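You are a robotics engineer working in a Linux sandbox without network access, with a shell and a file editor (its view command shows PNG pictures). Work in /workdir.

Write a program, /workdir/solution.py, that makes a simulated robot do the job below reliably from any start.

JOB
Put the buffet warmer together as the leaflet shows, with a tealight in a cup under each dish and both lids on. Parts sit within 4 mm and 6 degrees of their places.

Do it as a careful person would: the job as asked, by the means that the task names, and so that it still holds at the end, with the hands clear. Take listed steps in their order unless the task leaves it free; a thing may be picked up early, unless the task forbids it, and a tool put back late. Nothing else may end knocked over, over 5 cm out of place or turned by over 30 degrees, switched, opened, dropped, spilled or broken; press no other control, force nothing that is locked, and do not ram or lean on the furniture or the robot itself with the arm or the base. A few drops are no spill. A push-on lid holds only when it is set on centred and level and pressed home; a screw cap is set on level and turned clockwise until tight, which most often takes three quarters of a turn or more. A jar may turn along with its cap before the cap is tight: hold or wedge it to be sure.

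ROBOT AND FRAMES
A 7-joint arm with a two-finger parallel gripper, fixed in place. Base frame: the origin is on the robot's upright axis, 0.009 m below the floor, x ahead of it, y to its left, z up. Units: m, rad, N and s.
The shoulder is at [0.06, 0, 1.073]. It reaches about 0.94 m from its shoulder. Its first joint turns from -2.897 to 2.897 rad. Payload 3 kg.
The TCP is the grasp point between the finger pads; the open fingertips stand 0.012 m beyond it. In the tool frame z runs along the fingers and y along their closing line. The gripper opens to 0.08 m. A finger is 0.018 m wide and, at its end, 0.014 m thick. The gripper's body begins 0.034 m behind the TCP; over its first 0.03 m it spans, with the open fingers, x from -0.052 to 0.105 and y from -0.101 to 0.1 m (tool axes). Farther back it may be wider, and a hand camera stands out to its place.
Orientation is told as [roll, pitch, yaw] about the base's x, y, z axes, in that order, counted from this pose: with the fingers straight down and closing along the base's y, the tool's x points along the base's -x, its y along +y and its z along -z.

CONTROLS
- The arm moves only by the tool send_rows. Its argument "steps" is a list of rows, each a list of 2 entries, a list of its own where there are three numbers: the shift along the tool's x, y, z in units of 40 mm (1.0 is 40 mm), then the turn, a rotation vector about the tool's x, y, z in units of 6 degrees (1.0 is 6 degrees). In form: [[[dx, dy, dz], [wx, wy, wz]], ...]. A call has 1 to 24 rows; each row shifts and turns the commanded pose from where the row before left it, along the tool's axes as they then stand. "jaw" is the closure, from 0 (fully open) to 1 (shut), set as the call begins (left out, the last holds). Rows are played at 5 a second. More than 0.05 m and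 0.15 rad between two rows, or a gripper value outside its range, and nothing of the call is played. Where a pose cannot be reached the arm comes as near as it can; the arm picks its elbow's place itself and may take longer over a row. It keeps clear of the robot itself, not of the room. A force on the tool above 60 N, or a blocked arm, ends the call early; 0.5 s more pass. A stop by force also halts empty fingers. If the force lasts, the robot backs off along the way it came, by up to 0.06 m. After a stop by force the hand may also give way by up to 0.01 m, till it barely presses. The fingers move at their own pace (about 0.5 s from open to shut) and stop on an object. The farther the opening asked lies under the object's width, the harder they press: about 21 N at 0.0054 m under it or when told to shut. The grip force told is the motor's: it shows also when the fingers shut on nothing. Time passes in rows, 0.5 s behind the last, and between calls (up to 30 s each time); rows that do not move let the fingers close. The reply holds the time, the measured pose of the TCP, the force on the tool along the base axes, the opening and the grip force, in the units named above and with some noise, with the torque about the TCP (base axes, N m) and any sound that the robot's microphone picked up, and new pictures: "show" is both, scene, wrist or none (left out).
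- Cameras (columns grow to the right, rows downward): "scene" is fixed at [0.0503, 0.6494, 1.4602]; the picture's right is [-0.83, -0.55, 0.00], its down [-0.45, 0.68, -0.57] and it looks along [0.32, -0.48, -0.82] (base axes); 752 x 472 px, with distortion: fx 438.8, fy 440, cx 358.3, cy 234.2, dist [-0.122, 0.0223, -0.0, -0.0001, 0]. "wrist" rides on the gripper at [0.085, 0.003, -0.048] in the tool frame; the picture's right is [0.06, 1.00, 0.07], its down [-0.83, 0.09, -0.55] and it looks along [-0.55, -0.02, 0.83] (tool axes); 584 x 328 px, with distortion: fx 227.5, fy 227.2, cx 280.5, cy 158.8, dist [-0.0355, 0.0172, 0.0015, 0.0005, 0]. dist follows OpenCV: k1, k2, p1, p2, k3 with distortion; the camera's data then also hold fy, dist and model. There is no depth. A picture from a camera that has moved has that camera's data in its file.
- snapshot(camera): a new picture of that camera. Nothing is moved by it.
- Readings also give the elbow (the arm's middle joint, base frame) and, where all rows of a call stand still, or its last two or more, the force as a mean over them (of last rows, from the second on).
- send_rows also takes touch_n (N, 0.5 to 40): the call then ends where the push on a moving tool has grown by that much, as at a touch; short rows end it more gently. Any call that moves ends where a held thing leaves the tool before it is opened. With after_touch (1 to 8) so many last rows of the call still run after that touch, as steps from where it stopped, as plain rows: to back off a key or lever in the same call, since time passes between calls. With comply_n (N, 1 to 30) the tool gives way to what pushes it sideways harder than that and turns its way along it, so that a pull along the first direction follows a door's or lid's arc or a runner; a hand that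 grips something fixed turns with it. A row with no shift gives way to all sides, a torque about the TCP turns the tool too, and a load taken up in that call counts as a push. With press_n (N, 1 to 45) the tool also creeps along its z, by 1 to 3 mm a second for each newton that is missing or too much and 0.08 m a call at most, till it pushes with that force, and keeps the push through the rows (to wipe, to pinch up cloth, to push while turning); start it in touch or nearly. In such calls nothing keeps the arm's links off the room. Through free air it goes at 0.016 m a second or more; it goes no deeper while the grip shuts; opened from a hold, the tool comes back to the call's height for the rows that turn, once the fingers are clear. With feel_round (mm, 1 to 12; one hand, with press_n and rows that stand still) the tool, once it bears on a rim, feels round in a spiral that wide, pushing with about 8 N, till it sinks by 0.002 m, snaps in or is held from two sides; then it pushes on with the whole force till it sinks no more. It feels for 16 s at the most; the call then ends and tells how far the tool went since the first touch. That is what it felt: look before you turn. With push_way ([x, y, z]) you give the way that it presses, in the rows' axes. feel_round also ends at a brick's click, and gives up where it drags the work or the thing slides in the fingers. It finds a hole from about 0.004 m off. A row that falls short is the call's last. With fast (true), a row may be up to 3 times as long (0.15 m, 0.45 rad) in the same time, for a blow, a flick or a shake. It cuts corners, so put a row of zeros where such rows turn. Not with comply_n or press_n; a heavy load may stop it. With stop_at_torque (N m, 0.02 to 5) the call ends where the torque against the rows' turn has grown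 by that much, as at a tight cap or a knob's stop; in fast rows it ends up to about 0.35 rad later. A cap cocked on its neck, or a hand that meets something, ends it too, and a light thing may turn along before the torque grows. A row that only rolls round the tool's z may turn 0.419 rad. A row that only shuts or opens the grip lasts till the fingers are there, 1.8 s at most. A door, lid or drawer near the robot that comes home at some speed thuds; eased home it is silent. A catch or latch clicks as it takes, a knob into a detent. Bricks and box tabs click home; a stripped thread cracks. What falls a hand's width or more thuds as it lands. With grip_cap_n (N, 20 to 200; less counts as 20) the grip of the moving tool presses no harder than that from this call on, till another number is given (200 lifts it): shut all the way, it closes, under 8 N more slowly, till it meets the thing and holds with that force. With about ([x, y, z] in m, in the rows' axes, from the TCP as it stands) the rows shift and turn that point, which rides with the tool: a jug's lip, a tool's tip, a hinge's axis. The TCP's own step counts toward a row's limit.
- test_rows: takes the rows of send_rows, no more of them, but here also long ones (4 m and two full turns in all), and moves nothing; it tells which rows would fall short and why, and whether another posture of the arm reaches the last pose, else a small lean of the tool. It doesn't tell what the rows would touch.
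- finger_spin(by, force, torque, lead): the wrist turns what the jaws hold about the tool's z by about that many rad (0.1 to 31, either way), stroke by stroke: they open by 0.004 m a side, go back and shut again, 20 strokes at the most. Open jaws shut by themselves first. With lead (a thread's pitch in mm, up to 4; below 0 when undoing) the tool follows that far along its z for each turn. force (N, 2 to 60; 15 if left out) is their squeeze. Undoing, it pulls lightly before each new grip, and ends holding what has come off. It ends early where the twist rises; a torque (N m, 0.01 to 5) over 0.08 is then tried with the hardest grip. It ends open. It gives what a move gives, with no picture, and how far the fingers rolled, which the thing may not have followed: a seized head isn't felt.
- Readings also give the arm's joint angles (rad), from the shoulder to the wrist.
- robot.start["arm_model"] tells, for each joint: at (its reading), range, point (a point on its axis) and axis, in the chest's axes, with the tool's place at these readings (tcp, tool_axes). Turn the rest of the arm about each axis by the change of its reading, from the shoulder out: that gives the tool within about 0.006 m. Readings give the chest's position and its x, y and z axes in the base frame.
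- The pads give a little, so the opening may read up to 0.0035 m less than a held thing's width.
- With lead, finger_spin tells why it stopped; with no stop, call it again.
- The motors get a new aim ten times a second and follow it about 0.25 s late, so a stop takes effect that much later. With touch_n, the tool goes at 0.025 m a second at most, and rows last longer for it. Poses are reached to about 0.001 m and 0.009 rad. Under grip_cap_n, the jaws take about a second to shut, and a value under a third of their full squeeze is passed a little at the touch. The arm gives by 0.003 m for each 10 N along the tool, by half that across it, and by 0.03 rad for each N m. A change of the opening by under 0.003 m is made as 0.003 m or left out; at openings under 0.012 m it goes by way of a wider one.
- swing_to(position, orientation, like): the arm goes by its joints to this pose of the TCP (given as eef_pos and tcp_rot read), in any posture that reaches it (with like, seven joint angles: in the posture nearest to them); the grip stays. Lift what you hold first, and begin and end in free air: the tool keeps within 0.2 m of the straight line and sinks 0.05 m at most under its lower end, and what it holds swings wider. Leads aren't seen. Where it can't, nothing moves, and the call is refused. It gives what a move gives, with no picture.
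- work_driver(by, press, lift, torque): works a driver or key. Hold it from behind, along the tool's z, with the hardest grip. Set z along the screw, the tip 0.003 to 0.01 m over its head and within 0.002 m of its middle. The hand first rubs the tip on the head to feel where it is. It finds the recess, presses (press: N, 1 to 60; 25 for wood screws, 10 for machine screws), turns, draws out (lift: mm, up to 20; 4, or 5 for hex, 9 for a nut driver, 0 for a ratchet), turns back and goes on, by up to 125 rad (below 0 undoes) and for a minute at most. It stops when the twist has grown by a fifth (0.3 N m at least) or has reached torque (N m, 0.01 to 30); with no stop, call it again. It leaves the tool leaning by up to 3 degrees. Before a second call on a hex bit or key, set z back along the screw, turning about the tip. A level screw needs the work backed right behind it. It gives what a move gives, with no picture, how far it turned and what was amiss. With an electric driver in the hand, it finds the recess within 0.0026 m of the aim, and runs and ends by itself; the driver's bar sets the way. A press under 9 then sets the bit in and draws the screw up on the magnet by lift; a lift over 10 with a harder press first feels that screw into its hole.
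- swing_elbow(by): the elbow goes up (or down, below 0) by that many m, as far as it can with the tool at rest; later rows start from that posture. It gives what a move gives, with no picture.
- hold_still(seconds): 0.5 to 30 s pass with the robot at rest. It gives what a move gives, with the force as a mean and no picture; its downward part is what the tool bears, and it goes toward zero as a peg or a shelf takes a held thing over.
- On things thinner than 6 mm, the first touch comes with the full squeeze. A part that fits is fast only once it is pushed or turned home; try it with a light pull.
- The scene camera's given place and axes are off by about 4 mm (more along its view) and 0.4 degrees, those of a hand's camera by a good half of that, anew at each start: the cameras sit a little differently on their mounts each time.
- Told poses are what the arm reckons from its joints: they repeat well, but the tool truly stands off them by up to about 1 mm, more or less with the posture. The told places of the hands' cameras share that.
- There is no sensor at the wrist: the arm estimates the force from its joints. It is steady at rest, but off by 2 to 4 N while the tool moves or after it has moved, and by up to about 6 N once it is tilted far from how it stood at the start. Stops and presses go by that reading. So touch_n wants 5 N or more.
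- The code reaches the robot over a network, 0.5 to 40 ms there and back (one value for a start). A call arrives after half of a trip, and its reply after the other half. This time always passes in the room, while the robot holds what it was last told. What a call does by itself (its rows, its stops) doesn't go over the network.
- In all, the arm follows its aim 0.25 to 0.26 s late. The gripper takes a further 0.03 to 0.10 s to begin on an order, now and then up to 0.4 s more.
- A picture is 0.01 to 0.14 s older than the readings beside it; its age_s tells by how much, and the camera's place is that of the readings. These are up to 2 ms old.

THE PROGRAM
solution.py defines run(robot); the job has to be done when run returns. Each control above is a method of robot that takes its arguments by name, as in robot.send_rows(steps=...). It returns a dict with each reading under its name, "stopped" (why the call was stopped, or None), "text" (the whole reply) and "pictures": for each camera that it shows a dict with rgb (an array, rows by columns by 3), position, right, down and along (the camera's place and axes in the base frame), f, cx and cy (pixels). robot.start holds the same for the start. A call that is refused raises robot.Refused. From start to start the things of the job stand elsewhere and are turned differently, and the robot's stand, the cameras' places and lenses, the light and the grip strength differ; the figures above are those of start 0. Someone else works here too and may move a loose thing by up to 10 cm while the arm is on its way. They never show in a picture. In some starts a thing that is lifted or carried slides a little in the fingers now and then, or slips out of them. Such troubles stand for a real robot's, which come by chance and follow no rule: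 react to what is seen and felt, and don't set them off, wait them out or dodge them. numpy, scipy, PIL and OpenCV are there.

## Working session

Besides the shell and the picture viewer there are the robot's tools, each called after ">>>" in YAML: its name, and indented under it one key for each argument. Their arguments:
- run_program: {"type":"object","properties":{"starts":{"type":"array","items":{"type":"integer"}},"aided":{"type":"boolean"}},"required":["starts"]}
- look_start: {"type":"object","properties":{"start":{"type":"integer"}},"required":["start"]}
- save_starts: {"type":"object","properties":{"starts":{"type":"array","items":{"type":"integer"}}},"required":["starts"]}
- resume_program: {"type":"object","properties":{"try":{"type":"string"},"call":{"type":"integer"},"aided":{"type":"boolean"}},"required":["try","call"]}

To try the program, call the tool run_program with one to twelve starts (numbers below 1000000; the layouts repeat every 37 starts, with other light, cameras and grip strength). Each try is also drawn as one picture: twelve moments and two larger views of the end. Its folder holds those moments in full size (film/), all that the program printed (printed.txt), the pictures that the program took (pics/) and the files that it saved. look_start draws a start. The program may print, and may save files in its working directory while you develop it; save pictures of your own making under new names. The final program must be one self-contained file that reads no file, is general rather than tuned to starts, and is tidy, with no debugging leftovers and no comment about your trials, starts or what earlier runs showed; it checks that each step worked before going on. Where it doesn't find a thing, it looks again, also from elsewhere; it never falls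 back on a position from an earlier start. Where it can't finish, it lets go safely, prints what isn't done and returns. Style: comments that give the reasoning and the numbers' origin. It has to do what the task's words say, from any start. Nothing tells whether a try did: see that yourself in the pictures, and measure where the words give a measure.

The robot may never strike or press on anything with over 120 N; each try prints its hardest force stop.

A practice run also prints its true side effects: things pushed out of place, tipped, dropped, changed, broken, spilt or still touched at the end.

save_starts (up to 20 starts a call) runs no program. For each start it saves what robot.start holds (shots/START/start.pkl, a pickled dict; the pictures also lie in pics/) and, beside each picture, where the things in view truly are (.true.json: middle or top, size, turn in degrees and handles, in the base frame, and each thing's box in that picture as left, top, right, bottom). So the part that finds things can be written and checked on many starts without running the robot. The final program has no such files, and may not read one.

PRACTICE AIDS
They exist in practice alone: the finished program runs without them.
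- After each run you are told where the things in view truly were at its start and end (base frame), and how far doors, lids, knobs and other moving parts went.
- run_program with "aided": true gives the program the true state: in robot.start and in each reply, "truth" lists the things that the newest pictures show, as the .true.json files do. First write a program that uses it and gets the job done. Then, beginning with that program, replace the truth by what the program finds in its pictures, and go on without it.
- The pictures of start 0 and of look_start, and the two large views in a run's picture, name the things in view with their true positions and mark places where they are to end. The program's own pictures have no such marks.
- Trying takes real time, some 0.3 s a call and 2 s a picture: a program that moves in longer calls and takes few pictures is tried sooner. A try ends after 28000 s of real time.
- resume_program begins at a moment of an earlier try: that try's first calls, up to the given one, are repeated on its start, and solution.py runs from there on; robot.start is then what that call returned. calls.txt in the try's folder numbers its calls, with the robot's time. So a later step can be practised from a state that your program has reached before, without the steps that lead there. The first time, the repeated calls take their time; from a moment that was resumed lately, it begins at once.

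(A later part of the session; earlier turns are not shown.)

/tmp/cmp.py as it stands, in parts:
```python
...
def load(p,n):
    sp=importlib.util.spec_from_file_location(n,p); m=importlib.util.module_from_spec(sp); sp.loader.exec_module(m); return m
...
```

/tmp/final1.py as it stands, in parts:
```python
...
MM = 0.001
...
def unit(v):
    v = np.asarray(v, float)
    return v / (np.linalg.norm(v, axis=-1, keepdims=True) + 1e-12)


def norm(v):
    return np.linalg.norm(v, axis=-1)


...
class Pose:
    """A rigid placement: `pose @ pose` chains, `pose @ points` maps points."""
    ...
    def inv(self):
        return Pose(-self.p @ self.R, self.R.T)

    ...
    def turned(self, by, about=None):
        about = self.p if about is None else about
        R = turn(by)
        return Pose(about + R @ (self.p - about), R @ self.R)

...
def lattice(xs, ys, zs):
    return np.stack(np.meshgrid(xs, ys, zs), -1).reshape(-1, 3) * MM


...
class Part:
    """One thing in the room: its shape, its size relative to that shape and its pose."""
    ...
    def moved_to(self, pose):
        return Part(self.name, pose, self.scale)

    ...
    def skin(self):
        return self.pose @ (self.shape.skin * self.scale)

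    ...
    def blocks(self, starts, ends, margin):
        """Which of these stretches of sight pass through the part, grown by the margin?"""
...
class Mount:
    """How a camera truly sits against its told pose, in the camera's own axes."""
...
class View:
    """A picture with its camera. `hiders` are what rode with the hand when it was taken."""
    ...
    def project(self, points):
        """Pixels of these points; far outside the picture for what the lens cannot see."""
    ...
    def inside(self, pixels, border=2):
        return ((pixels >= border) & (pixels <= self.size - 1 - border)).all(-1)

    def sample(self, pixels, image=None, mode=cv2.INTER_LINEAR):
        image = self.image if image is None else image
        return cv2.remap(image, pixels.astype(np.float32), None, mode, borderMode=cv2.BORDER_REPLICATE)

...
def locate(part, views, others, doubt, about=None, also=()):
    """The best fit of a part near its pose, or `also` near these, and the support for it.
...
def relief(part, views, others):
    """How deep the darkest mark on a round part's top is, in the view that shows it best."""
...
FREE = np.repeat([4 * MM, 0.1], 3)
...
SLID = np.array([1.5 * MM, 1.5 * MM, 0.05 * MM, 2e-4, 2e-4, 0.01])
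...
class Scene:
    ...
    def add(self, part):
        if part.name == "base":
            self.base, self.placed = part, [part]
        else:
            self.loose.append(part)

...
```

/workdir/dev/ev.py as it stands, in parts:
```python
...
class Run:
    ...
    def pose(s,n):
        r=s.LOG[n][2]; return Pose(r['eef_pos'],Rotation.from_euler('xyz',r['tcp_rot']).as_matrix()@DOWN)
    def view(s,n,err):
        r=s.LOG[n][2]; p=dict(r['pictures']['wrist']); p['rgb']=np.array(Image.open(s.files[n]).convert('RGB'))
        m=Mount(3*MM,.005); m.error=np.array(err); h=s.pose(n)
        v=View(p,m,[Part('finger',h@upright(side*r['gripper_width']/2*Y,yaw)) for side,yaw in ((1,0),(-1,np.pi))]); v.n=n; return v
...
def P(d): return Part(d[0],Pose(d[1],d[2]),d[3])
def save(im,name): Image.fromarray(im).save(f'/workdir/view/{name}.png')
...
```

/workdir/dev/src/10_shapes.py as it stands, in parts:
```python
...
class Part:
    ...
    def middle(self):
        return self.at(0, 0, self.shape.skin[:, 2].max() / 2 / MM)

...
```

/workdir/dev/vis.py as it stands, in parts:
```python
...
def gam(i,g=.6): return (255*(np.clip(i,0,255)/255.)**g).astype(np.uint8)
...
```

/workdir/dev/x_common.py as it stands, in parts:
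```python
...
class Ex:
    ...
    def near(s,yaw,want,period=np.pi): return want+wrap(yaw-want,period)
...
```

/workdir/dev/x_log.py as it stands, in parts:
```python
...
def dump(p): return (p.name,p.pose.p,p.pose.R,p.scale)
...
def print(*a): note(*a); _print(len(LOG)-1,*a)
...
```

```bash
cd /workdir/dev; ls ../shots | tr '\n' ' '; cat > t58.py <<'E'
from lib import *
from PIL import Image
d='/workdir/runs/048_start26/pics/'
ims=[]
for n in (160,162,167,169,172,174):
    ims.append(gam(np.array(Image.open(d+'%03d_wrist.png'%n).convert('RGB')),.7))
Image.fromarray(np.vstack([np.hstack(ims[i:i+2]) for i in range(0,6,2)])).save('/workdir/view/ev.png')
E
python3 t58.py
```

```text
0 1 10 11 12 13 14 15 16 17 18 19 2 3 4 5 6 7 8 9 
```

View /workdir/view/ev.png

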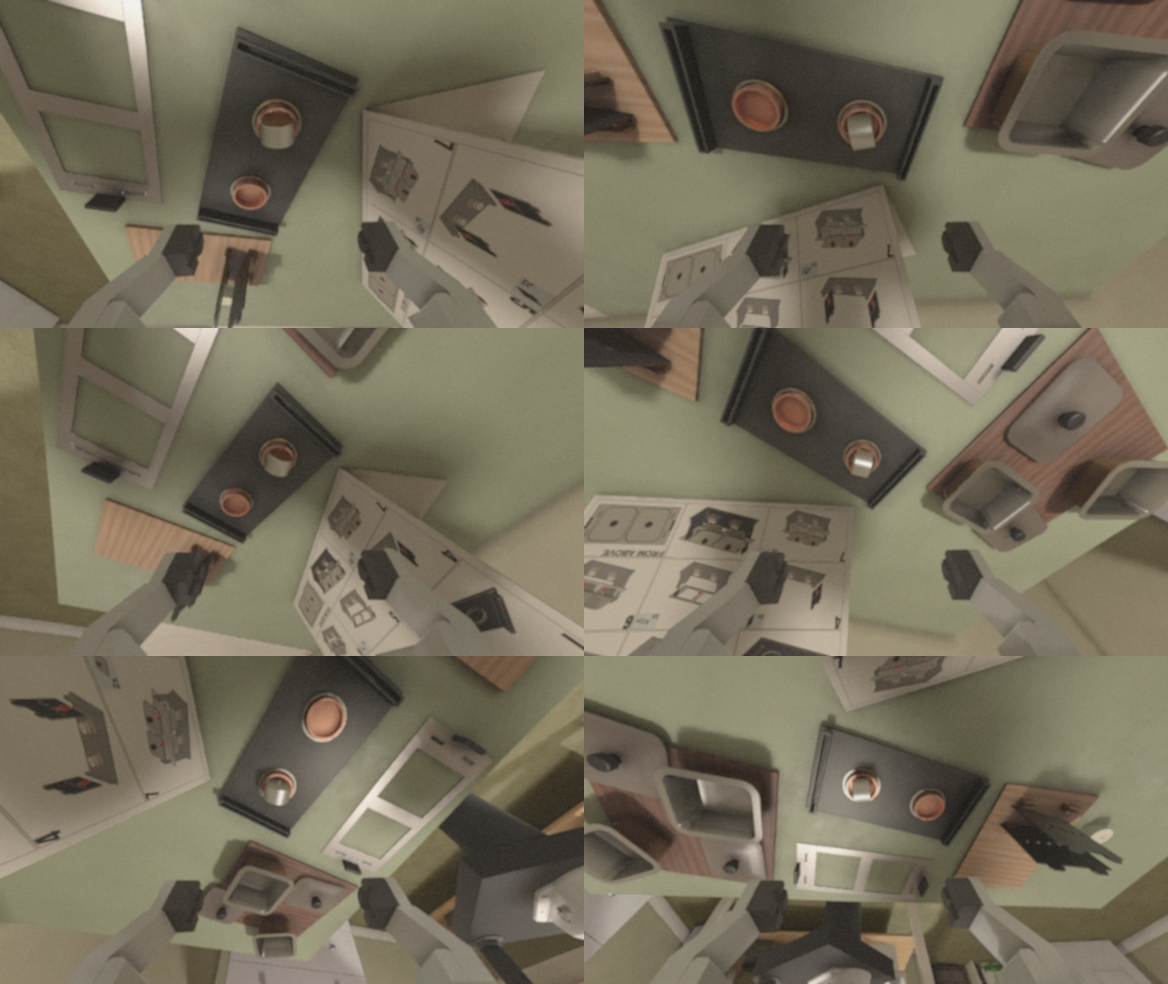

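```bash
cd /workdir/dev; cat > t58.py <<'E'
from lib import *
from PIL import Image
d='/workdir/runs/%s/pics/'%sys.argv[1]
ims=[]
for n in sys.argv[2:]:
    im=gam(np.array(Image.open(d+'%03d_wrist.png'%int(n)).convert('RGB')),.7).copy()
    cv2.putText(im,n,(5,20),0,.6,(255,255,0),1); ims.append(im)
if len(ims)%2: ims.append(ims[0]*0)
Image.fromarray(np.vstack([np.hstack(ims[i:i+2]) for i in range(0,len(ims),2)])).save('/workdir/view/ev.png')
E
python3 t58.py 048_start26 126 128 133 142 148 160; sed -n 130,165p ../runs/048_start26/calls.txt | tr '\n' ';'
```

```text
130 262.9 s send_rows;131 265.5 s send_rows;132 266.4 s send_rows;133 269.5 s send_rows;134 270.4 s send_rows;135 272.7 s send_rows;136 273.8 s send_rows;137 276.3 s send_rows;138 277.2 s send_rows;139 280.6 s send_rows;140 281.5 s send_rows;141 284.9 s send_rows;142 285.8 s send_rows;143 288.7 s send_rows;144 289.6 s send_rows;145 293.2 s send_rows;146 298.1 s send_rows;147 299.0 s send_rows;148 302.2 s send_rows;149 303.1 s send_rows;150 305.9 s send_rows;151 310.8 s send_rows;152 314.6 s send_rows;153 315.5 s send_rows;154 317.0 s send_rows;155 319.7 s send_rows;156 321.9 s send_rows;157 323.2 s send_rows;158 326.7 s send_rows;159 328.0 s send_rows;160 333.4 s send_rows;161 335.1 s send_rows;162 336.0 s send_rows;163 338.5 s send_rows;164 339.4 s send_rows;165 342.8 s send_rows;
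```

View /workdir/view/ev.png

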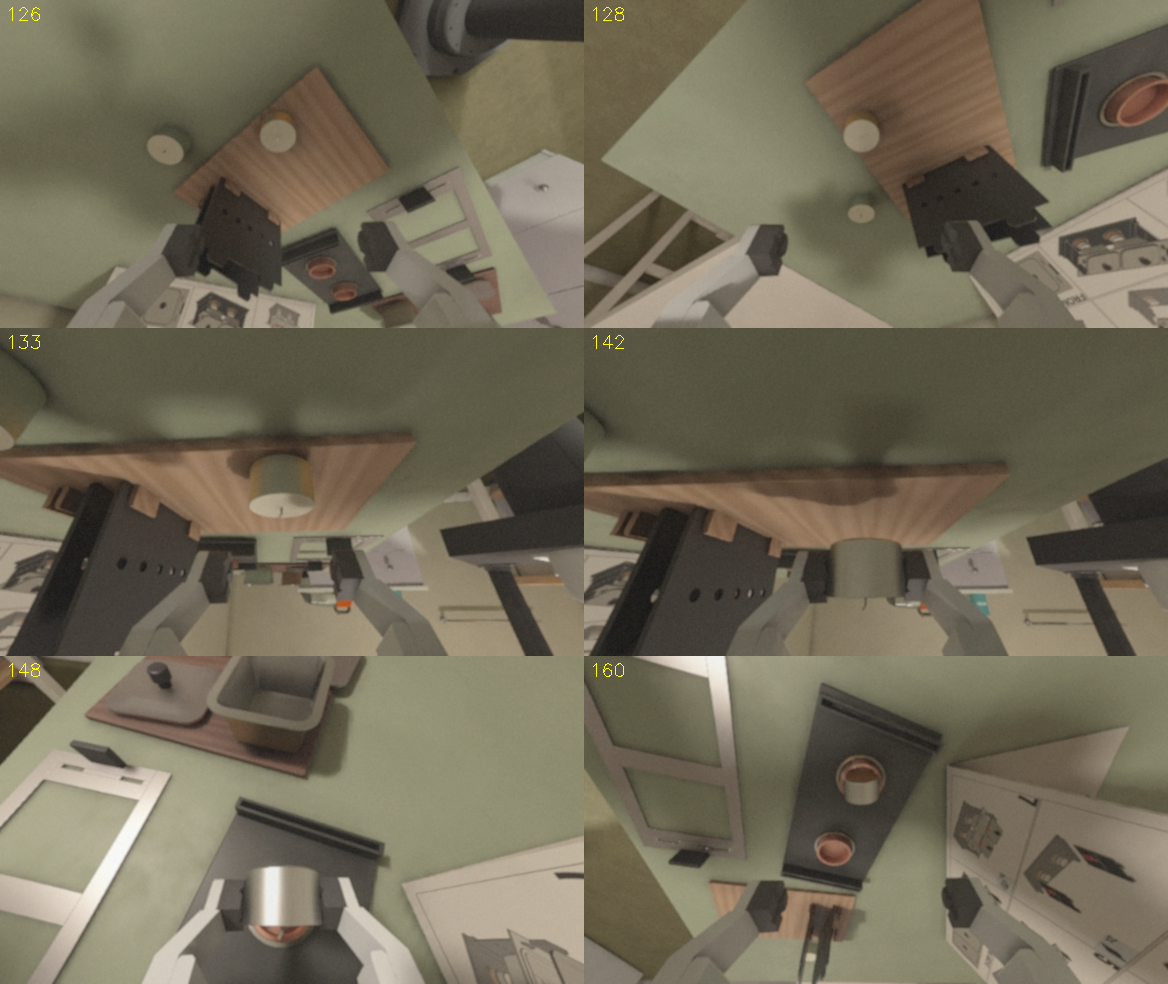

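```bash
cd /workdir/dev; python3 t58.py 048_start26 180 184 207 212 218 222 236 238 255 259; cat src/50_plan.py
```

```text
# ---------------------------------------------------------------- planning

# The leaflet's steps, with lengths in mm that follow from the parts' measures. `places` are the seats
# in the carrier's frame, and `entry` is how far a part sinks into its seat. One that stops more than
# `slack` too high has caught on an edge. `ledge` is how high above its foot the fingertips have to
# stay to clear the carrier by 2 mm: fingers that rest on it would drag it along as they open.
Step = namedtuple("Step", "name count carrier places yaw entry slack ledge")
STEPS = {step.name: step for step in (
    Step("cup", 2, "base", ((57, 0, 9), (-57, 0, 9)), 0, 4, 3.2, 5),
    Step("tealight", 2, "cup", ((0, 0, 3.8),), 0, 12, 3.2, 13),
    Step("panel", 2, "base", ((122, 0, 8.7), (-122, 0, 8.7)), np.pi / 2, 18, 7, 20),
    Step("frame", 1, "base", ((0, 0, 107.2),), 0, 10, 3.2, 0),
    Step("dish", 2, "frame", ((57, 0, -44.6), (-57, 0, -44.6)), 0, 47, 6.7, 49),
    Step("lid", 2, "dish", ((0, 0, 43.7),), 0, 6, 3.2, 8),
)}
# Opening fingers may tip a standing panel against its channel's wall; one that sinks the last bit stays upright.
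PANEL_FALL = 2 * MM

WRIST_RADIUS = 50 * MM                  # of the wrist's housings, as pictures of the arm show them
PINCHED_TAB = (0, 0, PANEL.top + 4)     # on the line about which a panel swings when it is held by a tab
PULL_OPENING = 40 * MM                  # fingers this far apart can turn a flat panel that they press on

# `tilt` is the turn from upright with which the part arrives, if one move cannot quite right it.
Plan = namedtuple("Plan", "part grip seat tilt cost")
TILT_COST = 8       # per radian; a cost of 1 stands for a tight or awkward, but workable move


class Grip(namedtuple("Grip", "hand width opening cost roll", defaults=[0])):
    """A way to hold a part. `hand` is the tool's pose in the held part's frame."""

    def on(self, part):
        """The tool's pose as it closes. If it is rolled, the pads tip the part square to themselves."""
        hand = part.pose @ self.hand
        return hand.turned(self.roll * np.cross(hand.R[:, 1], Z), hand @ (6 * MM * Z)) if self.roll else hand


class Seat(namedtuple("Seat", "carrier place")):
    """A place on a carrier. It moves with that, but is always taken to be level."""

    @property
    def pose(self):
        return upright(self.carrier.pose.p, self.carrier.pose.yaw) @ self.place


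def finger_boxes(opening):
    """Lower and upper corners of boxes around a finger, in tool axes with y taken unsigned.

    The fingertip is as the robot's data give it; from there the finger slants outward to the body.
    """
    boxes = [((-9, 0, -4), (9, 14, 12)), ((-10, 8, -10), (10, 18, -4)),
             ((-10, 12, -16), (10, 22, -10)), ((-11, 12, -34), (11, 26, -16))]
    return np.array(boxes) * MM + opening / 2 * Y


def body_boxes(camera):
    """The gripper's body in three tiers, the wrist, the block on its back, the stalk and the camera.

    The robot's data give the span of all of them, pictures of the hand how it is shared out.
    """
    fixed = [((-21, 0, -50), (21, 102, -34)), ((-26, 0, -70), (26, 102, -50)),
             ((-32, 0, -105), (32, 102, -70)), ((-46, 0, -250), (46, 46, -102)),
             ((-52, 0, -84), (-30, 16, -44)), ((30, 0, -95), (80, 10, -62))]
    housing = np.array([((-10, 0, -30), (12, 21, 4)), ((12, 0, -30), (23, 21, -5))])
    return np.vstack([np.array(fixed) * MM, housing * MM + camera * (1, 0, 1)])


def distances(points, hand, boxes):
    """How near the points come to each of these boxes of the hand."""
    local = hand.inv() @ points
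    local[:, 1] = np.abs(local[:, 1])
    gaps = np.maximum(boxes[:, 0] - local[:, None], local[:, None] - boxes[:, 1])
    return norm(np.maximum(gaps, 0)).min(0, initial=1.0)


def tightness(gaps):
    """A cost for small gaps beside the fingers; steep under 2.5 mm, which sight and arm may use up."""
    return shortfall(gaps.min(), 0.5 * MM, 6 * MM) + sum(2 * shortfall(gap, 0.5 * MM, 2.5 * MM) for gap in gaps)


def hull_points(boxes):
    """Points on the lower faces of these boxes, on both sides of the hand."""
    points = np.vstack([lattice(np.linspace(a[0], b[0], 4), np.linspace(a[1], b[1], 4), b[2])
                        for a, b in boxes / MM])
    return np.vstack([points, points * (1, -1, 1)])


def tip_points(opening):
    reach = opening / 2 + 14 * MM
    return np.array(list(product((-9 * MM, 9 * MM), (-reach, 0, reach), (12 * MM,))))


def holds(name):
    """Where a part can be held: the fingertips' place (mm), the hand's yaw, the width and a cost."""
    around, both = np.radians(np.arange(0, 360, 10)), (0, np.pi)

    def across(width, *depths):
        # The pads are 18 mm wide, so they still cover the diameter from 6 mm off it.
        return [(off * heading(yaw) + z * Z, yaw, width, cost + abs(off) / 12)
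                for yaw, off, (z, cost) in product(around, (0, -6, 6), depths)]

    if name == "cup":           # as deep as the surface under it allows, or else by its wall
        walls = [(22.5 * heading(yaw + side + np.pi / 2) + 5 * Z, yaw, 4.5, 0.7) for yaw in around for side in both]
        return across(48, (2.5, 0)) + walls
    if name == "tealight":      # the tips must stay above the cup's rim, so it falls the last 4 mm
        return across(38, (10, 0), (15, 1.5))
    if name == "lid":
        return [((0, 0, 18), yaw, 23, 0) for yaw in around]
    if name == "panel":         # between the tabs; less deep where the other panel stands close
        return [((x, 0, z), yaw, 3, cost + abs(x) / 20) for yaw in both for x in (0, -10, 10)
                for z, cost in ((69, 0), (76, 0.1), (82, 0.4), (86, 1))]
    if name == "frame":         # across a handle, where the pads bear its weight without twisting
        return [((x, 0, 6), yaw + np.pi / 2, 8, 0) for yaw in both for x in (-136, 136)]
    # A dish is pinched across its rim, which is 13 mm wide with the wall.
    rims = [(48, 0, np.pi / 2), (-48, 0, np.pi / 2), (0, 56.5, 0), (0, -56.5, 0)]
    return [((x, y, 41.5), yaw + along, 13, abs(y) / 200) for yaw in both for x, y, along in rims]


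def standing_grips(part):
    """Each hold with the hand leaning more or less, which gains reach or room but costs accuracy."""
    for (tips, yaw, width, cost), lean in product(holds(part.name), np.radians(np.arange(-40, 41, 5))):
        centre = (np.array(tips) * part.scale + (12 * np.cos(lean) + 9 * abs(np.sin(lean))) * Z) * MM
        yield hand_pose(centre, yaw, lean), width, cost + 2.5 * abs(lean)


def rising_axis(pose):
    """A panel's own x, in the sense in which a turn about it stands the panel up."""
    return pose.R[:, 0] * np.copysign(1, np.cross(pose.R[:, 2], Z) @ pose.R[:, 0])


def tab_grips(part):
    """A fallen panel is wider than the jaws, so the pads' corners take it across a tab.

    With the hand leaning out over the tab by 45 degrees, as much the other way stands it up.
    """
    face = np.copysign(1, part.pose.R[2, 1]) * Y
    shoulder = Pose(PANEL.top * MM * part.scale * Z, np.column_stack([Z, np.cross(face, Z), face]))
    pad = lattice(np.linspace(-9, 9, 73), 0, np.linspace(0, 12, 49))
    leans = np.radians((50, 45, 40, 35, 30, 0, -20, -40))
    for side, yaw, out, below in product((-1, 1), (0, np.pi), leans, (0.7, 1.5, 2.5, 4, 6, 8)):
        hand = hand_pose(side * TAB.at * MM * part.scale * Y, yaw, -out * np.cos(yaw))
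        # The tab's straight side is only 7 mm long. To cover it, the pads go as far below the panel as
        # they can with a light press, and as near to its body as they can without landing on it.
        hand = hand.shifted(-((hand @ pad)[:, 2].min() + (PANEL.half[1] + below) * MM) * Z)
        low = (hand @ pad)[(hand @ pad)[:, 2] < (PANEL.half[1] - 0.5) * MM]
        yield shoulder @ hand.shifted((1.2 * MM - low[:, 0].min()) * X), 2 * TAB.half, 6 * 0.72 ** below


def tilts(part, hand):
    """The turns from upright with which a part can arrive in this grip, the smallest first.

    Low over a seat, the hand can lean 40 degrees toward its camera and 64 the other way.
    """
    lean = np.arctan2(-hand.R[2, 0], -hand.R[2, 2])
    limits = np.radians((40, 35, 30, 20, 0))
    rests = set(lean - np.clip(lean, -1.6 * limits, limits)) if is_overturned(part) else [0]
    return [rest * hand.R[:, 1] for rest in sorted(rests, key=abs)]


def is_overturned(part):
    return not part.shape.period and part.pose.tilt > 0.7


def righting_grips(part):
    """Grips across a level diameter of an overturned cup or tealight, about which the hand turns it."""
    axis, lowest = part.pose.R[:, 2], part.foot()
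    for yaw, lean in product(np.radians(np.arange(0, 360, 10)), np.radians(np.arange(-60, 41, 5))):
        hand = hand_pose(part.middle(), yaw, lean)
        skew = hand.R[:, 1] @ axis
        if abs(skew) < 0.15:
            hand = hand.turned(skew * np.cross(axis, hand.R[:, 1])) @ Pose(-7 * MM * Z)
            sunk = lowest + 1.5 * MM - (hand @ tip_points(0))[:, 2].min()
            hand = part.pose.inv() @ hand.shifted(max(0, sunk) * Z)
            yield hand, np.ptp(part.shape.skin[:, 0]) / MM, TILT_COST * norm(tilts(part, hand)[0])


def grips(part):
    """All grips of a part, the plainest first, each with the jaws 14 or 6 mm wider than the part."""
    ways = list(righting_grips(part) if is_overturned(part) else standing_grips(part))
    if part.name == "panel" and part.pose.tilt > 0.5:
        ways += tab_grips(part)
    return sorted((Grip(hand, width * MM * part.scale, (width * part.scale + spare) * MM, cost + (14 - spare) / 20)
                   for hand, width, cost in ways for spare in (14, 6)), key=lambda grip: grip.cost)


def rolled_grips(part):
    """The last resort for a cup or tealight that stands far out, behind something tall."""
    return sorted((grip._replace(roll=roll, cost=grip.cost + 5 * abs(roll))
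                   for grip in grips(part) for roll in np.radians((7, -7, 14, -14))), key=lambda grip: grip.cost)


def release(part, hand, width, tilt):
    """Where, counted from its seat, a part has to be let go because it or the fingertips can go no lower."""
    pose = Pose().turned(tilt, part.pose.inv() @ part.middle())
    fall = max(-part.moved_to(pose).foot(), PANEL_FALL * (part.name == "panel"),
               STEPS[part.name].ledge * MM * part.scale - (pose @ hand @ tip_points(width))[:, 2].min())
    if part.name != "dish":
        return pose.shifted(fall * Z)
    # Swinging out of the pinch, a dish would jolt the frame sideways; so its far rim rests first.
    out = unit(hand.p * (1, 1, 0)).round()
    near_rim, far_rim = ((side * out * DISH.rim + DISH.top * Z) * MM * part.scale for side in (1, -1))
    return Pose().turned(np.cross(out, Z) * fall / norm(near_rim - far_rim), far_rim)


class Planner:
    """Chooses grips and heights of travel that keep the hand clear of all but the part in question."""

    def __init__(self, scene, part=None):
        self.arm, self.table = scene.arm, scene.table
        obstacles = scene.others(part) + scene.fixtures
        self.points = np.vstack([other.skin() for other in obstacles] + [np.zeros((0, 3))])
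        self.plates = [(other.pose.inv(), np.r_[plate.half, plate.top] * MM * other.scale) for other in obstacles
                       for name, plate in (("base", BASE), ("board", BOARD)) if other.name == name]
        self.boards = [other for other in scene.fixtures if other.name == "board"]
        self.body = body_boxes(self.arm.camera)
        self.hull = hull_points(self.body)

    def headroom(self, points):
        """How high the points are over the table, or over a plate that they come within 2 mm of."""
        ground = np.full(len(points), self.table)
        for into, size in self.plates:
            ground[(np.abs(into @ points)[:, :2] < size[:2] + 2 * MM).all(1)] = self.table + size[2]
        return (points[:, 2] - ground).min()

    def cost(self, hand, opening, bound, fingers_up=0.0):
        """How tight and awkward a pose of the hand is. The count is given up at the bound."""
        near = self.points[norm(self.points - hand @ (-0.1 * Z)) < 0.17]
        terms = (
            lambda: 0.06 * (self.arm.spin(hand) - bearing(hand.p - self.arm.shoulder)) ** 2,
            lambda: 3 * shortfall(self.headroom(hand @ tip_points(opening)), -2 * MM, 1.5 * MM),
            # The hand's body stays over the height of the boards everywhere.
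            lambda: 2 * shortfall((hand @ self.hull)[:, 2].min() - self.table - BOARD.top * MM, 1.5 * MM, 20 * MM),
            lambda: 2 * shortfall(distances(near, hand, self.body).min(), 2 * MM, 12 * MM),
            lambda: tightness(distances(near, hand.shifted(fingers_up * Z), finger_boxes(opening))),
            lambda: self.arm.strain(hand),
            lambda: 2 * shortfall(self.cloud.query(self.arm.wrist_balls(hand))[0].min() - WRIST_RADIUS, 0, 20 * MM))
        total = 0.0
        for term in terms:
            total += term()
            if total >= bound:
                return np.inf
        return total

    def best(self, part, seats, tried=(), bound=np.inf, given=None):
        """The cheapest way, if any, to put the part on one of the seats: in one of the given grips, or in any."""
        best = None
        period = part.shape.period or np.pi / 6
        seats = [Seat(carrier, place @ upright((0, 0, 0), yaw))
                 for carrier, place in seats for yaw in np.arange(0, 6.28, period)]
        for grip in given or grips(part):
            if grip.cost >= bound:
                break
            hand = grip.on(part)
            failures = sum(norm(hand.p - old.p) < 0.015 and abs(hand.R[:, 1] @ old.R[:, 1]) > 0.8 for old in tried)
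            # A flat panel is better dragged elsewhere than tried a third time in the same way.
            if failures > 1 and is_flat(part):
                continue
            # A tilted part is best taken across its level diameter.
            cost = grip.cost + failures + 2 * abs(hand.R[2, 1])
            cost += self.cost(hand, grip.opening, bound - cost)
            options = tilts(part, grip.hand) if cost < bound else []
            for tilt in options:
                landing = release(part, grip.hand, grip.width, tilt) @ grip.hand
                for seat in seats:
                    total = cost + TILT_COST * (norm(tilt) - norm(options[0]))
                    total += self.cost(seat.pose @ landing, grip.width + 10 * MM, bound - total, 7 * MM)
                    if total < bound and self.can_carry(hand, seat.pose @ landing):
                        best, bound = Plan(part, grip, seat, tilt, total), total
        return best

    def lay_byes(self, panel, seats):
        """The best ways to lay a panel across the empty holders, to stand it up in a seat from there."""
        costs = {}
        lying = Pose(np.array([0, PANEL.top / 2, PANEL.half[1]]) * MM * panel.scale, turn(np.pi / 2 * X))
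        for board, yaw in product(self.boards, np.radians(np.arange(0, 360, 15))):
            place = Seat(board, upright(np.r_[HOLDERS.at, HOLDERS.top] * MM * board.scale, yaw) @ lying)
            plan = self.best(panel.moved_to(place.pose), seats, bound=min(costs.values(), default=np.inf) + 1)
            if plan:
                costs[place] = plan.cost
        return [place for place, cost in costs.items() if cost < min(costs.values()) + 1]

    def pull(self, panel, seats):
        """Poses of the hand, if any, that drag a fallen panel a short way to where it is well gripped.

        The search goes breadth first, in steps of 20 mm and 20 degrees along the panel's own sides.
        """
        seats = seats + self.lay_byes(panel, seats)
        start = upright(panel.middle(), bearing(panel.pose.R[:, 2]))
        # The fingertips' lowest edges press on both sides of the panel's middle.
        hands = [hand_pose(np.zeros(3), yaw, lean) @ Pose(-MM * (9 * np.sign(lean) * X + 12 * Z))
                 for lean in (0, 0.5, -0.5) for yaw in np.radians(np.arange(0, 360, 30))]
        # A graze of 4 mm only turns the panel aside.
        core = Part("panel", panel.pose @ Pose(4 * MM * Z), panel.scale * (1 - 4 / PANEL.half[0]))
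        queue, seen = [((0, 0, 0), [], dict.fromkeys(hands, 0))], {(0, 0, 0)}
        path, bound = [], np.inf
        for cell, track, costs in islice(queue, 600):
            place = start @ upright((20 * MM * cell[0], 20 * MM * cell[1], 0), np.radians(20 * cell[2]))
            motion = place @ start.inv()
            # Whatever would come to be over the panel is in its way.
            if track and core.blocks(*(motion.inv() @ (self.points - low * Z) for low in (3 * MM, 1)), 0).any():
                continue
            costs = {hand: max(cost, self.cost(place @ hand, PULL_OPENING, 3)) for hand, cost in costs.items()}
            costs = {hand: cost for hand, cost in costs.items() if cost < np.inf}
            toll = 0.25 * len(track)
            plan = costs and track and self.best(panel.moved_to(motion @ panel.pose), seats, bound=bound - toll)
            if plan:
                path, bound = [stop @ min(costs, key=costs.get) for stop in track + [place]], plan.cost + toll
            for step in (X, Y, Z, -X, -Y, -Z) if costs else ():
                if tuple(cell + step) not in seen:
                    seen.add(tuple(cell + step))
                    queue.append((tuple(cell + step), track + [place], costs))
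        return path

    def raising(self, panel, hand):
        """Poses, if any, that raise a panel by its tab while its foot stays down.

        The hand turns along with it as far as it can; by the rest, the tab turns between the pads.
        """
        foot, tab, axis = panel.pose.p, panel.at(*PINCHED_TAB), rising_axis(panel.pose)
        angle = np.arctan2(np.cross(panel.pose.R[:, 2], Z) @ axis, panel.pose.R[2, 2])
        for rest in np.linspace(0, 1, 11):
            way = [hand.turned(-rest * swing * axis, tab).turned(swing * axis, foot)
                   for swing in np.linspace(0, angle, 23)]
            if (self.arm.strain(way[-1]) < 0.5
                    and all(distances(self.points, pose, self.body).min() > 3 * MM for pose in way)):
                return way
        return []

    def can_carry(self, a, b):
        height = max(a.p[2], b.p[2]) + 0.1
        way = self.arm.between(a.at_height(height), b.at_height(height), 0.1, 0.4)
        return all(self.arm.strain(pose) < np.inf for pose in way)

    def travel_height(self, a, b, load=np.zeros((0, 3))):
        """The least height of the tool at which it and its load pass 25 mm over everything."""
        riders = np.vstack([self.hull, tip_points(self.arm.opening), load])
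        height = self.table
        for pose in [a] + self.arm.between(a, b, 0.02, 0.1):
            points = np.vstack([pose @ riders, self.arm.wrist_balls(pose) - WRIST_RADIUS * Z])
            under = np.full(len(points), self.table + HOLDERS.top * MM)
            pairs = cKDTree(points[:, :2]).sparse_distance_matrix(self.plan_view, 0.03, output_type="ndarray")
            np.maximum.at(under, pairs["i"], self.points[pairs["j"], 2])
            height = max(height, np.max(under - points[:, 2]) + pose.p[2] + 25 * MM)
        return height

    @cached_property
    def cloud(self):
        return cKDTree(self.points)

    @cached_property
    def plan_view(self):
        return cKDTree(self.points[:, :2])
```

View /workdir/view/ev.png

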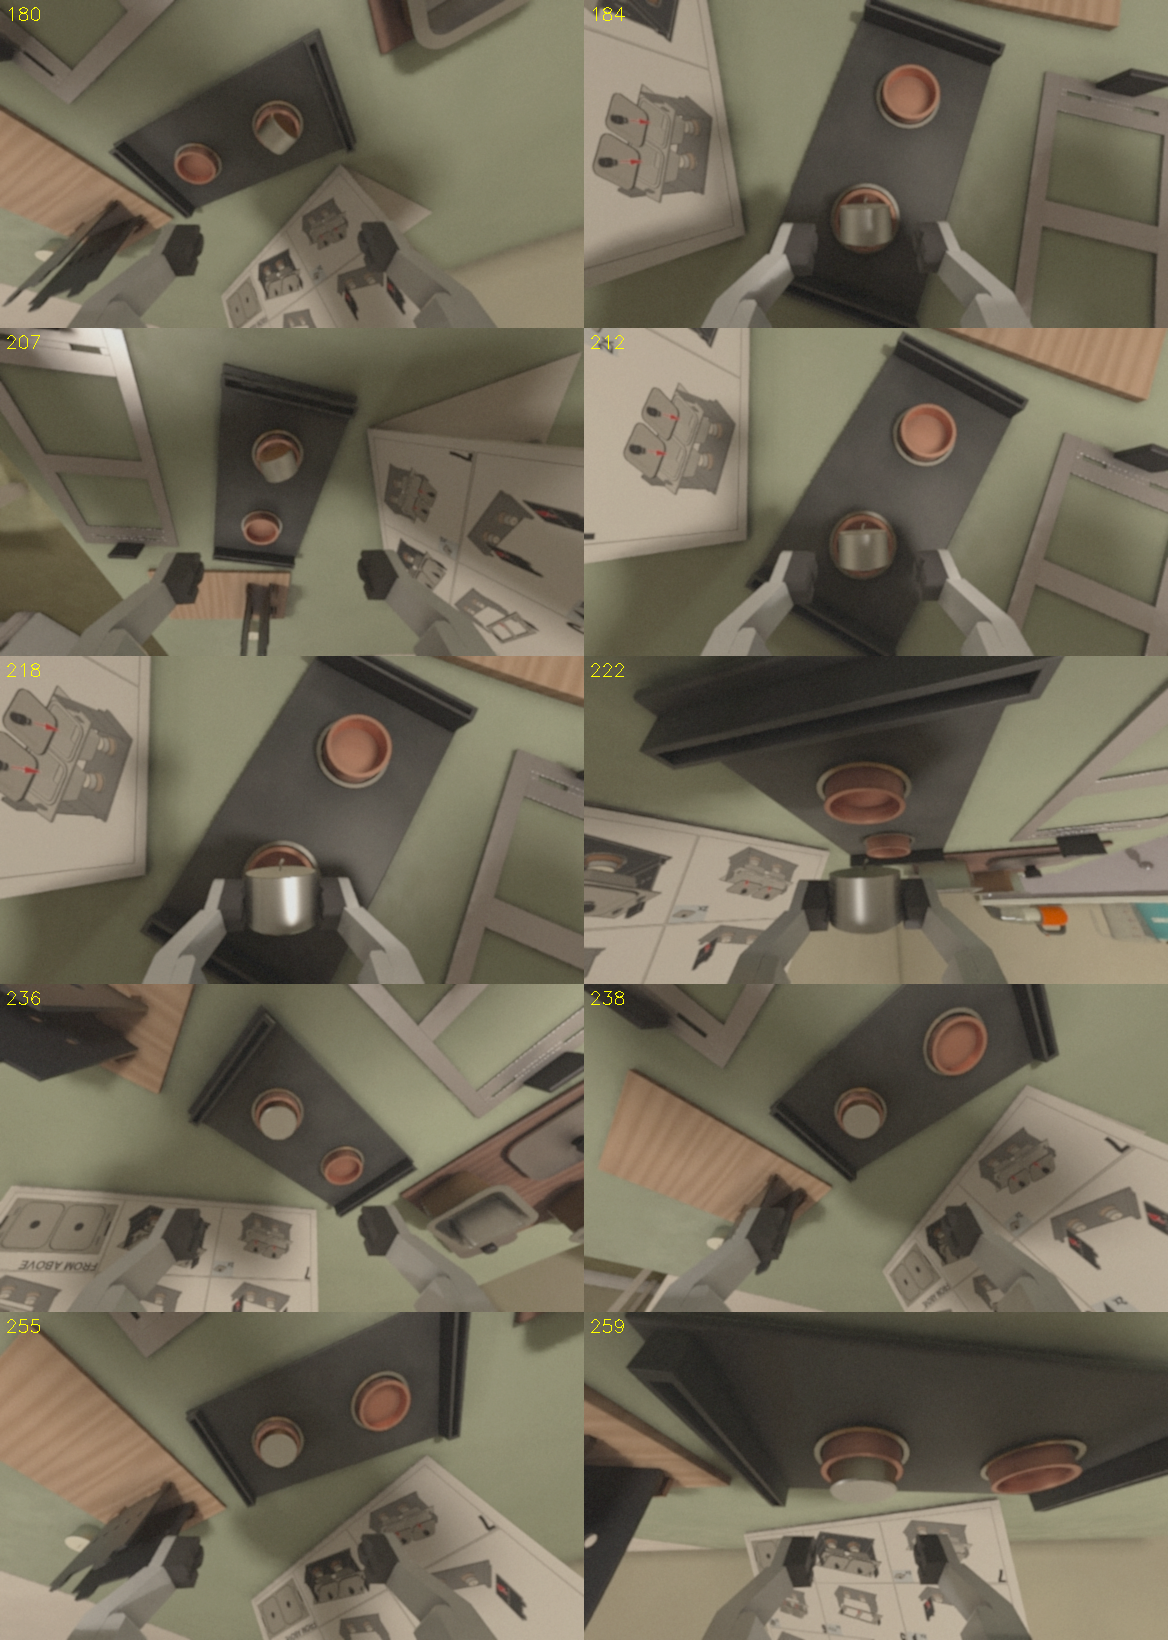

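```bash
cd /workdir/dev; grep -n -i -B1 -A12 "def tealight\|def cup\|def round_" src/10_shapes.py | head -70; grep -n "TEALIGHT\|^CUP" src/*.py; cat > t59.py <<'E'
from ev import *
def raw(run,n):
    d='/workdir/runs/%s/pics/%03d_wrist'%(run,n); p=json.load(open(d+'.json')); p['rgb']=np.array(Image.open(d+'.png').convert('RGB')); v=View(p,M); v.n=n; return v
M=Mount(3*MM,.005)
if __name__=='__main__':
    out=[]
    for d in sorted(glob.glob('/workdir/runs/04[479]_*')):
        run=os.path.basename(d)
        if not os.path.exists(d+'/log.pkl'): continue
        R=Run(run); row=[]
        seen=set()
        for e in R.EV:
            if e[0]=='track' and e[2][0]=='tealight' and (e[7] or 0)>.55 and len(e[1])<=2:
                p=P(e[3]); key=(tuple(e[1]),tuple(p.pose.p.round(2)))
                if key in seen: continue
                seen.add(key)
                O=[P(x) for x in e[4]]
                for n in e[1]:
                    v=R.view(n,e[5]); r=relief(p,[v],O)
                    if r!=.05: out.append((run,n,v.focal[0],norm(v.pose.p-p.middle()),unit(v.pose.p-p.middle())@p.pose.R[:,2],r,e[3],e[5]))
        A=np.array([o[2:6] for o in out if o[0]==run])
        far=A[(A[:,1]>.17)&(A[:,1]<.25)]; near=A[A[:,1]<.17]
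        print(run,'f %.0f'%A[0,0],'far',len(far),np.percentile(far[:,3],(0,50,100)).round(3),'near',near[:,3].round(2))
    pickle.dump(out,open('/tmp/wicks.pkl','wb'))
E
python3 t59.py
```

```text
197-
198:def cup_shape():
199-    shape = Shape("cup", 0)
200-    foot, rim = at_height(circle(CUP.floor), 0), at_height(circle(CUP.outer), CUP.top)
201-    shape.solid(foot, rim)
202-    shape.wall([foot, rim])
203-    shape.loop(foot[::-1], face=-Z)
204-    shape.loop(rim)
205-    shape.loop(at_height(circle(CUP.inner), CUP.top), hole=True)
206-    return shape
207-
208-
209:def tealight_shape():
210-    shape = Shape("tealight", 0)
211-    foot, top = shape.prism(circle(TEALIGHT.radius), 0, TEALIGHT.top)
212-    shape.wall([foot, top])
213-    shape.loop(foot[::-1], face=-Z)
214-    shape.loop(top, shade=1)
215-    return shape
216-
217-
218-def board_shape():
219-    shape = Shape("board", 2 * np.pi)
220-    foot, top = shape.prism(rounded(*BOARD.half), 0, BOARD.top)
221-    shape.loop(top)
src/10_shapes.py:19:CUP = Measures(outer=24, inner=21, floor=23.9, top=15.2)
src/10_shapes.py:20:TEALIGHT = Measures(radius=18.75, top=23.4)
src/10_shapes.py:211:    foot, top = shape.prism(circle(TEALIGHT.radius), 0, TEALIGHT.top)
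044_start126 f 219 far 10 [0.04  0.127 0.208] near [0.25 0.2 ]
044_start127 f 219 far 11 [0.082 0.154 0.182] near [0.28 0.21]
044_start128 f 231 far 21 [0.026 0.116 0.241] near [0.25 0.16]
044_start129 f 232 far 16 [0.067 0.127 0.288] near [0.26 0.15]
044_start130 f 255 far 11 [0.072 0.13  0.161] near [0.29 0.21]
044_start148 f 204 far 18 [0.031 0.099 0.158] near [0.32 0.15]
044_start149 f 223 far 23 [0.032 0.132 0.197] near [0.18 0.24]
044_start150 f 256 far 12 [0.027 0.144 0.207] near [0.31 0.1 ]
044_start151 f 235 far 12 [0.104 0.174 0.263] near [0.35 0.12]
044_start152 f 234 far 14 [0.025 0.185 0.231] near [0.3]
044_start153 f 221 far 13 [0.077 0.127 0.194] near [0.18 0.17]
044_start154 f 224 far 15 [0.055 0.166 0.253] near [0.22 0.17]
047_start155 f 278 far 13 [0.062 0.134 0.19 ] near [0.27 0.2 ]
047_start156 f 210 far 12 [0.023 0.097 0.181] near [0.32 0.32]
047_start157 f 289 far 13 [0.077 0.172 0.222] near [0.22 0.36]
047_start158 f 257 far 13 [0.066 0.19  0.29 ] near [0.29 0.34]
047_start159 f 251 far 17 [0.075 0.123 0.174] near [0.17 0.25]
047_start160 f 240 far 22 [0.046 0.12  0.182] near [0.24 0.25]
047_start161 f 268 far 14 [0.075 0.209 0.235] near [0.21]
047_start162 f 264 far 13 [0.074 0.159 0.262] near [0.16 0.3 ]
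047_start163 f 257 far 15 [0.072 0.183 0.289] near [0.13 0.21]
047_start164 f 244 far 11 [0.051 0.189 0.24 ] near [0.35 0.23]
047_start165 f 246 far 17 [0.073 0.14  0.235] near [0.23 0.14]
047_start166 f 221 far 13 [0.057 0.111 0.158] near [0.22 0.12]
049_start23 f 253 far 19 [0.064 0.156 0.252] near [0.26]
049_start25 f 214 far 12 [0.06  0.134 0.214] near [0.22 0.34]
049_start26 f 204 far 13 [0.04  0.081 0.138] near [0.16 0.17]
049_start28 f 262 far 14 [0.071 0.105 0.173] near [0.24]
```

```bash
cd /workdir/dev; cat > t60.py <<'E'
from t59 import *
# all logged views of tumbled tealights
out=[]
for d in sorted(glob.glob('/workdir/runs/0*')):
    run=os.path.basename(d)
    if not os.path.exists(d+'/log.pkl') or not os.path.exists(d+'/pics'): continue
    try: R=Run(run)
    except Exception as ex: continue
    ns=[]
    for e in R.EV:
        try:
            if e[0]=='track' and e[2][0]=='tealight' and (e[7] or 0)>.55 and P(e[3]).pose.tilt>.7:
                for n in e[1]:
                    if n in R.files: out.append((run,n,e[3],e[4],e[5])); ns.append((n,round(np.degrees(P(e[3]).pose.tilt))))
        except Exception as ex: pass
    if ns: print(run,len(ns),ns[:3],ns[-1])
pickle.dump(out,open('/tmp/tumbled.pkl','wb'))
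E
python3 t60.py
```

```text
019_start19 16 [(40, 164), (42, 164), (46, 164)] (87, 90)
028_start74 13 [(198, 179), (200, 179), (204, 179)] (378, 145)
029_start74 13 [(4, 88), (6, 88), (8, 88)] (19, 92)
```

```bash
cd /workdir/dev; cat > t61.py <<'E'
from t59 import *
def tri(obs):
    A=np.zeros((3,3)); b=np.zeros(3)
    for v,px in obs:
        d=unit(v.pose.R@np.r_[(np.array(px)-v.centre)/v.focal,1]); Q=np.eye(3)-np.outer(d,d); A+=Q; b+=Q@v.pose.p
    return np.linalg.solve(A,b)
run='048_start26'; V={n:raw(run,n) for n in (126,128,133,160,162,177,180,184,205,207,212,236,238,253,255,259)}
R=Run('049_start26'); M.error=R.EV[-1][5].copy(); sc=R.EV[-1][3][3]
cases=[]
def case(c,axis,ns):
    z=unit(axis); x=unit(np.cross(z,[.3,.5,.1])); Rm=np.column_stack([x,np.cross(z,x),z])
    p=Part('tealight',Pose(c-z*11.7*MM*sc,Rm),sc); vs=[V[n] for n in ns]
    p.pose,sh=locate(p,vs,[],FREE); print(ns,sh,np.degrees(p.pose.tilt))
    for v in vs:
        q=p.moved_to(p.pose); q.pose,_=locate(q,[v],[],SLID); cases.append((v,q))
case(tri([(V[126],(278,130)),(V[128],(277,130))]),Z,(126,128,133))
c=tri([(V[160],(277,127)),(V[180],(277,130))]); c2=tri([(V[160],(250,193)),(V[180],(197,165))])
case(c,(c2-c)*(1,1,0),(160,162,177,180,184))
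case(c,(c2-c)*(1,1,0),(205,207,212))
case(tri([(V[236],(279,137)),(V[255],(278,135))]),-Z,(236,238,253,255,259))
Rs={}
for run,n,d,O,err in pickle.load(open('/tmp/tumbled.pkl','rb')):
    R=Rs.setdefault(run,Run(run)); cases.append((R.view(n,err),P(d)))
pickle.dump(cases,open('/tmp/cases.pkl','wb'))
ims=[]
for i,(v,p) in enumerate(cases):
    c=v.project(p.middle()[None])[0]; r=int(30*MM*v.focal[0]/((v.pose.inv()@p.middle())[2]))
    im=cv2.resize(cv2.getRectSubPix(gam(v.rgb,.7),(2*r,2*r),tuple(map(float,c))),(130,130),interpolation=cv2.INTER_CUBIC)
    f=p.moved_to(p.pose.turned(np.pi*p.pose.R[:,0],p.middle()))
    cv2.putText(im,'%d %.2f %.2f'%(i,relief(p,[v],[]),relief(f,[v],[])),(2,11),0,.4,(255,255,0),1); ims.append(im)
while len(ims)%10: ims.append(ims[0]*0)
save(np.vstack([np.hstack(ims[i:i+10]) for i in range(0,len(ims),10)]),'ev')
E
python3 t61.py
```

```text
(126, 128, 133) 0.9411075266238352 0.6220930670731804
(160, 162, 177, 180, 184) 0.4519232987637237 91.5260256236346
(205, 207, 212) 0.4624157773782517 89.87852301754513
(236, 238, 253, 255, 259) 0.7547493342827422 176.05327737735055
```

View /workdir/view/ev.png

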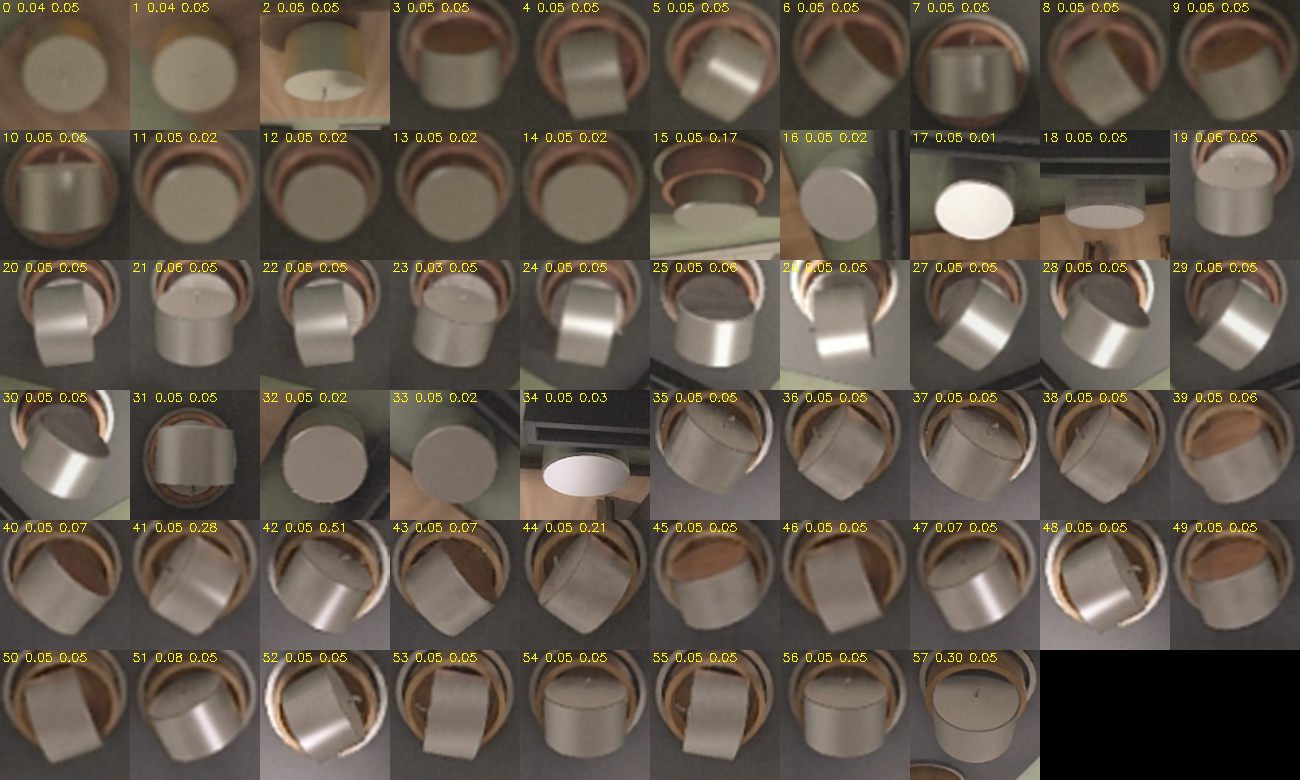

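```bash
cd /workdir/dev; cat > t62.py <<'E'
from t59 import *
def relief2(part, view, others, radius=7, up=2.5, deg=2, cosmin=.3):
    height = part.shape.skin.max(0)[2] * part.scale+up*MM
    disc = lattice(np.arange(-15, 16), np.arange(-15, 16), 0) / (15 * MM)
    disc = disc[norm(disc) < 1]
    points = part.pose @ (disc * radius*MM + height * Z)
    smooth = np.polynomial.polynomial.polyvander2d(disc[:, 0], disc[:, 1], (deg, deg))
    eye, pixels = view.pose.p, view.project(points)
    if (unit(eye - points.mean(0)) @ part.pose.R[:, 2] > cosmin and view.inside(pixels).all()
                and not any(other.blocks(points, eye, MM).any() for other in others + view.hiders)):
        light = view.sample(pixels[None], cv2.GaussianBlur(view.image[..., 0], (0, 0), 0.7))[0]
        marks = smooth @ np.linalg.lstsq(smooth, light, rcond=None)[0] - light
        return np.ptp(marks) / (light.mean() + 10)
if __name__=='__main__':
    cases=pickle.load(open('/tmp/cases.pkl','rb'))
    W={0,1,2,19,21,23,35,36,37,38,42,47,51,54,56,57}
    for i,(v,p) in enumerate(cases):
        f=p.moved_to(p.pose.turned(np.pi*p.pose.R[:,0],p.middle()))
        for q in (p,f):
            r=relief2(q,v,[])
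            if r is not None: print(i,'WICK' if i in W else 'foot','tilt %3.0f d %.2f'%(np.degrees(q.pose.tilt),norm(v.pose.p-q.middle())),'%.3f'%relief(q,[v],[]),'%.3f %.3f'%(r,relief2(q,v,[],deg=1)))
    Rs={}; A=[]
    for run,n,f,d,c,r,e,err in pickle.load(open('/tmp/wicks.pkl','rb')):
        R=Rs.get(run) or Rs.setdefault(run,Run(run)); v=R.view(n,err); A.append((d,r,relief2(P(e),v,[]) or np.nan,relief2(P(e),v,[],deg=1) or np.nan))
    A=np.array(A)
    for m in (A[:,0]<.17,(A[:,0]>.17)&(A[:,0]<.25)): print(np.nanpercentile(A[m],(0,2,10,50),axis=0).T.round(3))
E
python3 t62.py
```

```text
0 WICK tilt   1 d 0.22 0.037 0.083 0.089
1 WICK tilt   1 d 0.22 0.040 0.038 0.061
2 WICK tilt   1 d 0.12 0.050 0.301 0.372
3 foot tilt  88 d 0.23 0.050 0.027 0.042
9 foot tilt  90 d 0.22 0.050 0.041 0.114
11 foot tilt   4 d 0.21 0.015 0.020 0.027
12 foot tilt   4 d 0.21 0.021 0.022 0.022
13 foot tilt   4 d 0.21 0.018 0.023 0.029
14 foot tilt   4 d 0.21 0.024 0.023 0.030
15 foot tilt   4 d 0.12 0.167 0.017 0.018
16 foot tilt  16 d 0.22 0.020 0.025 0.029
17 foot tilt  16 d 0.22 0.007 0.011 0.013
19 WICK tilt  90 d 0.21 0.060 0.083 0.110
21 WICK tilt  90 d 0.21 0.060 0.082 0.110
23 WICK tilt  91 d 0.27 0.030 0.070 0.089
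25 foot tilt  89 d 0.27 0.057 0.045 0.061
28 foot tilt  91 d 0.21 0.050 0.041 0.066
30 foot tilt  90 d 0.21 0.050 0.040 0.064
32 foot tilt   1 d 0.22 0.017 0.021 0.024
33 foot tilt   1 d 0.22 0.020 0.029 0.030
34 foot tilt   1 d 0.12 0.031 0.017 0.031
39 foot tilt  28 d 0.29 0.060 0.061 0.093
40 foot tilt  28 d 0.29 0.067 0.088 0.113
41 foot tilt  28 d 0.29 0.276 0.168 0.276
42 WICK tilt  28 d 0.29 0.511 0.652 0.911
43 foot tilt  35 d 0.21 0.065 0.072 0.097
44 foot tilt  35 d 0.21 0.209 0.124 0.187
45 foot tilt  92 d 0.29 0.050 0.020 0.054
47 WICK tilt  88 d 0.29 0.073 0.090 0.114
49 foot tilt  92 d 0.29 0.050 0.020 0.054
51 WICK tilt  88 d 0.29 0.075 0.091 0.112
54 WICK tilt  92 d 0.21 0.050 0.216 0.208
56 WICK tilt  92 d 0.21 0.050 0.206 0.215
57 WICK tilt  92 d 0.13 0.297 0.360 0.386
[[0.115 0.123 0.127 0.135]
 [0.096 0.12  0.149 0.226]
 [0.159 0.16  0.172 0.262]
 [0.176 0.185 0.22  0.322]]
[[0.191 0.204 0.209 0.218]
 [0.023 0.04  0.075 0.138]
 [0.041 0.065 0.083 0.142]
 [0.04  0.085 0.112 0.183]]
```

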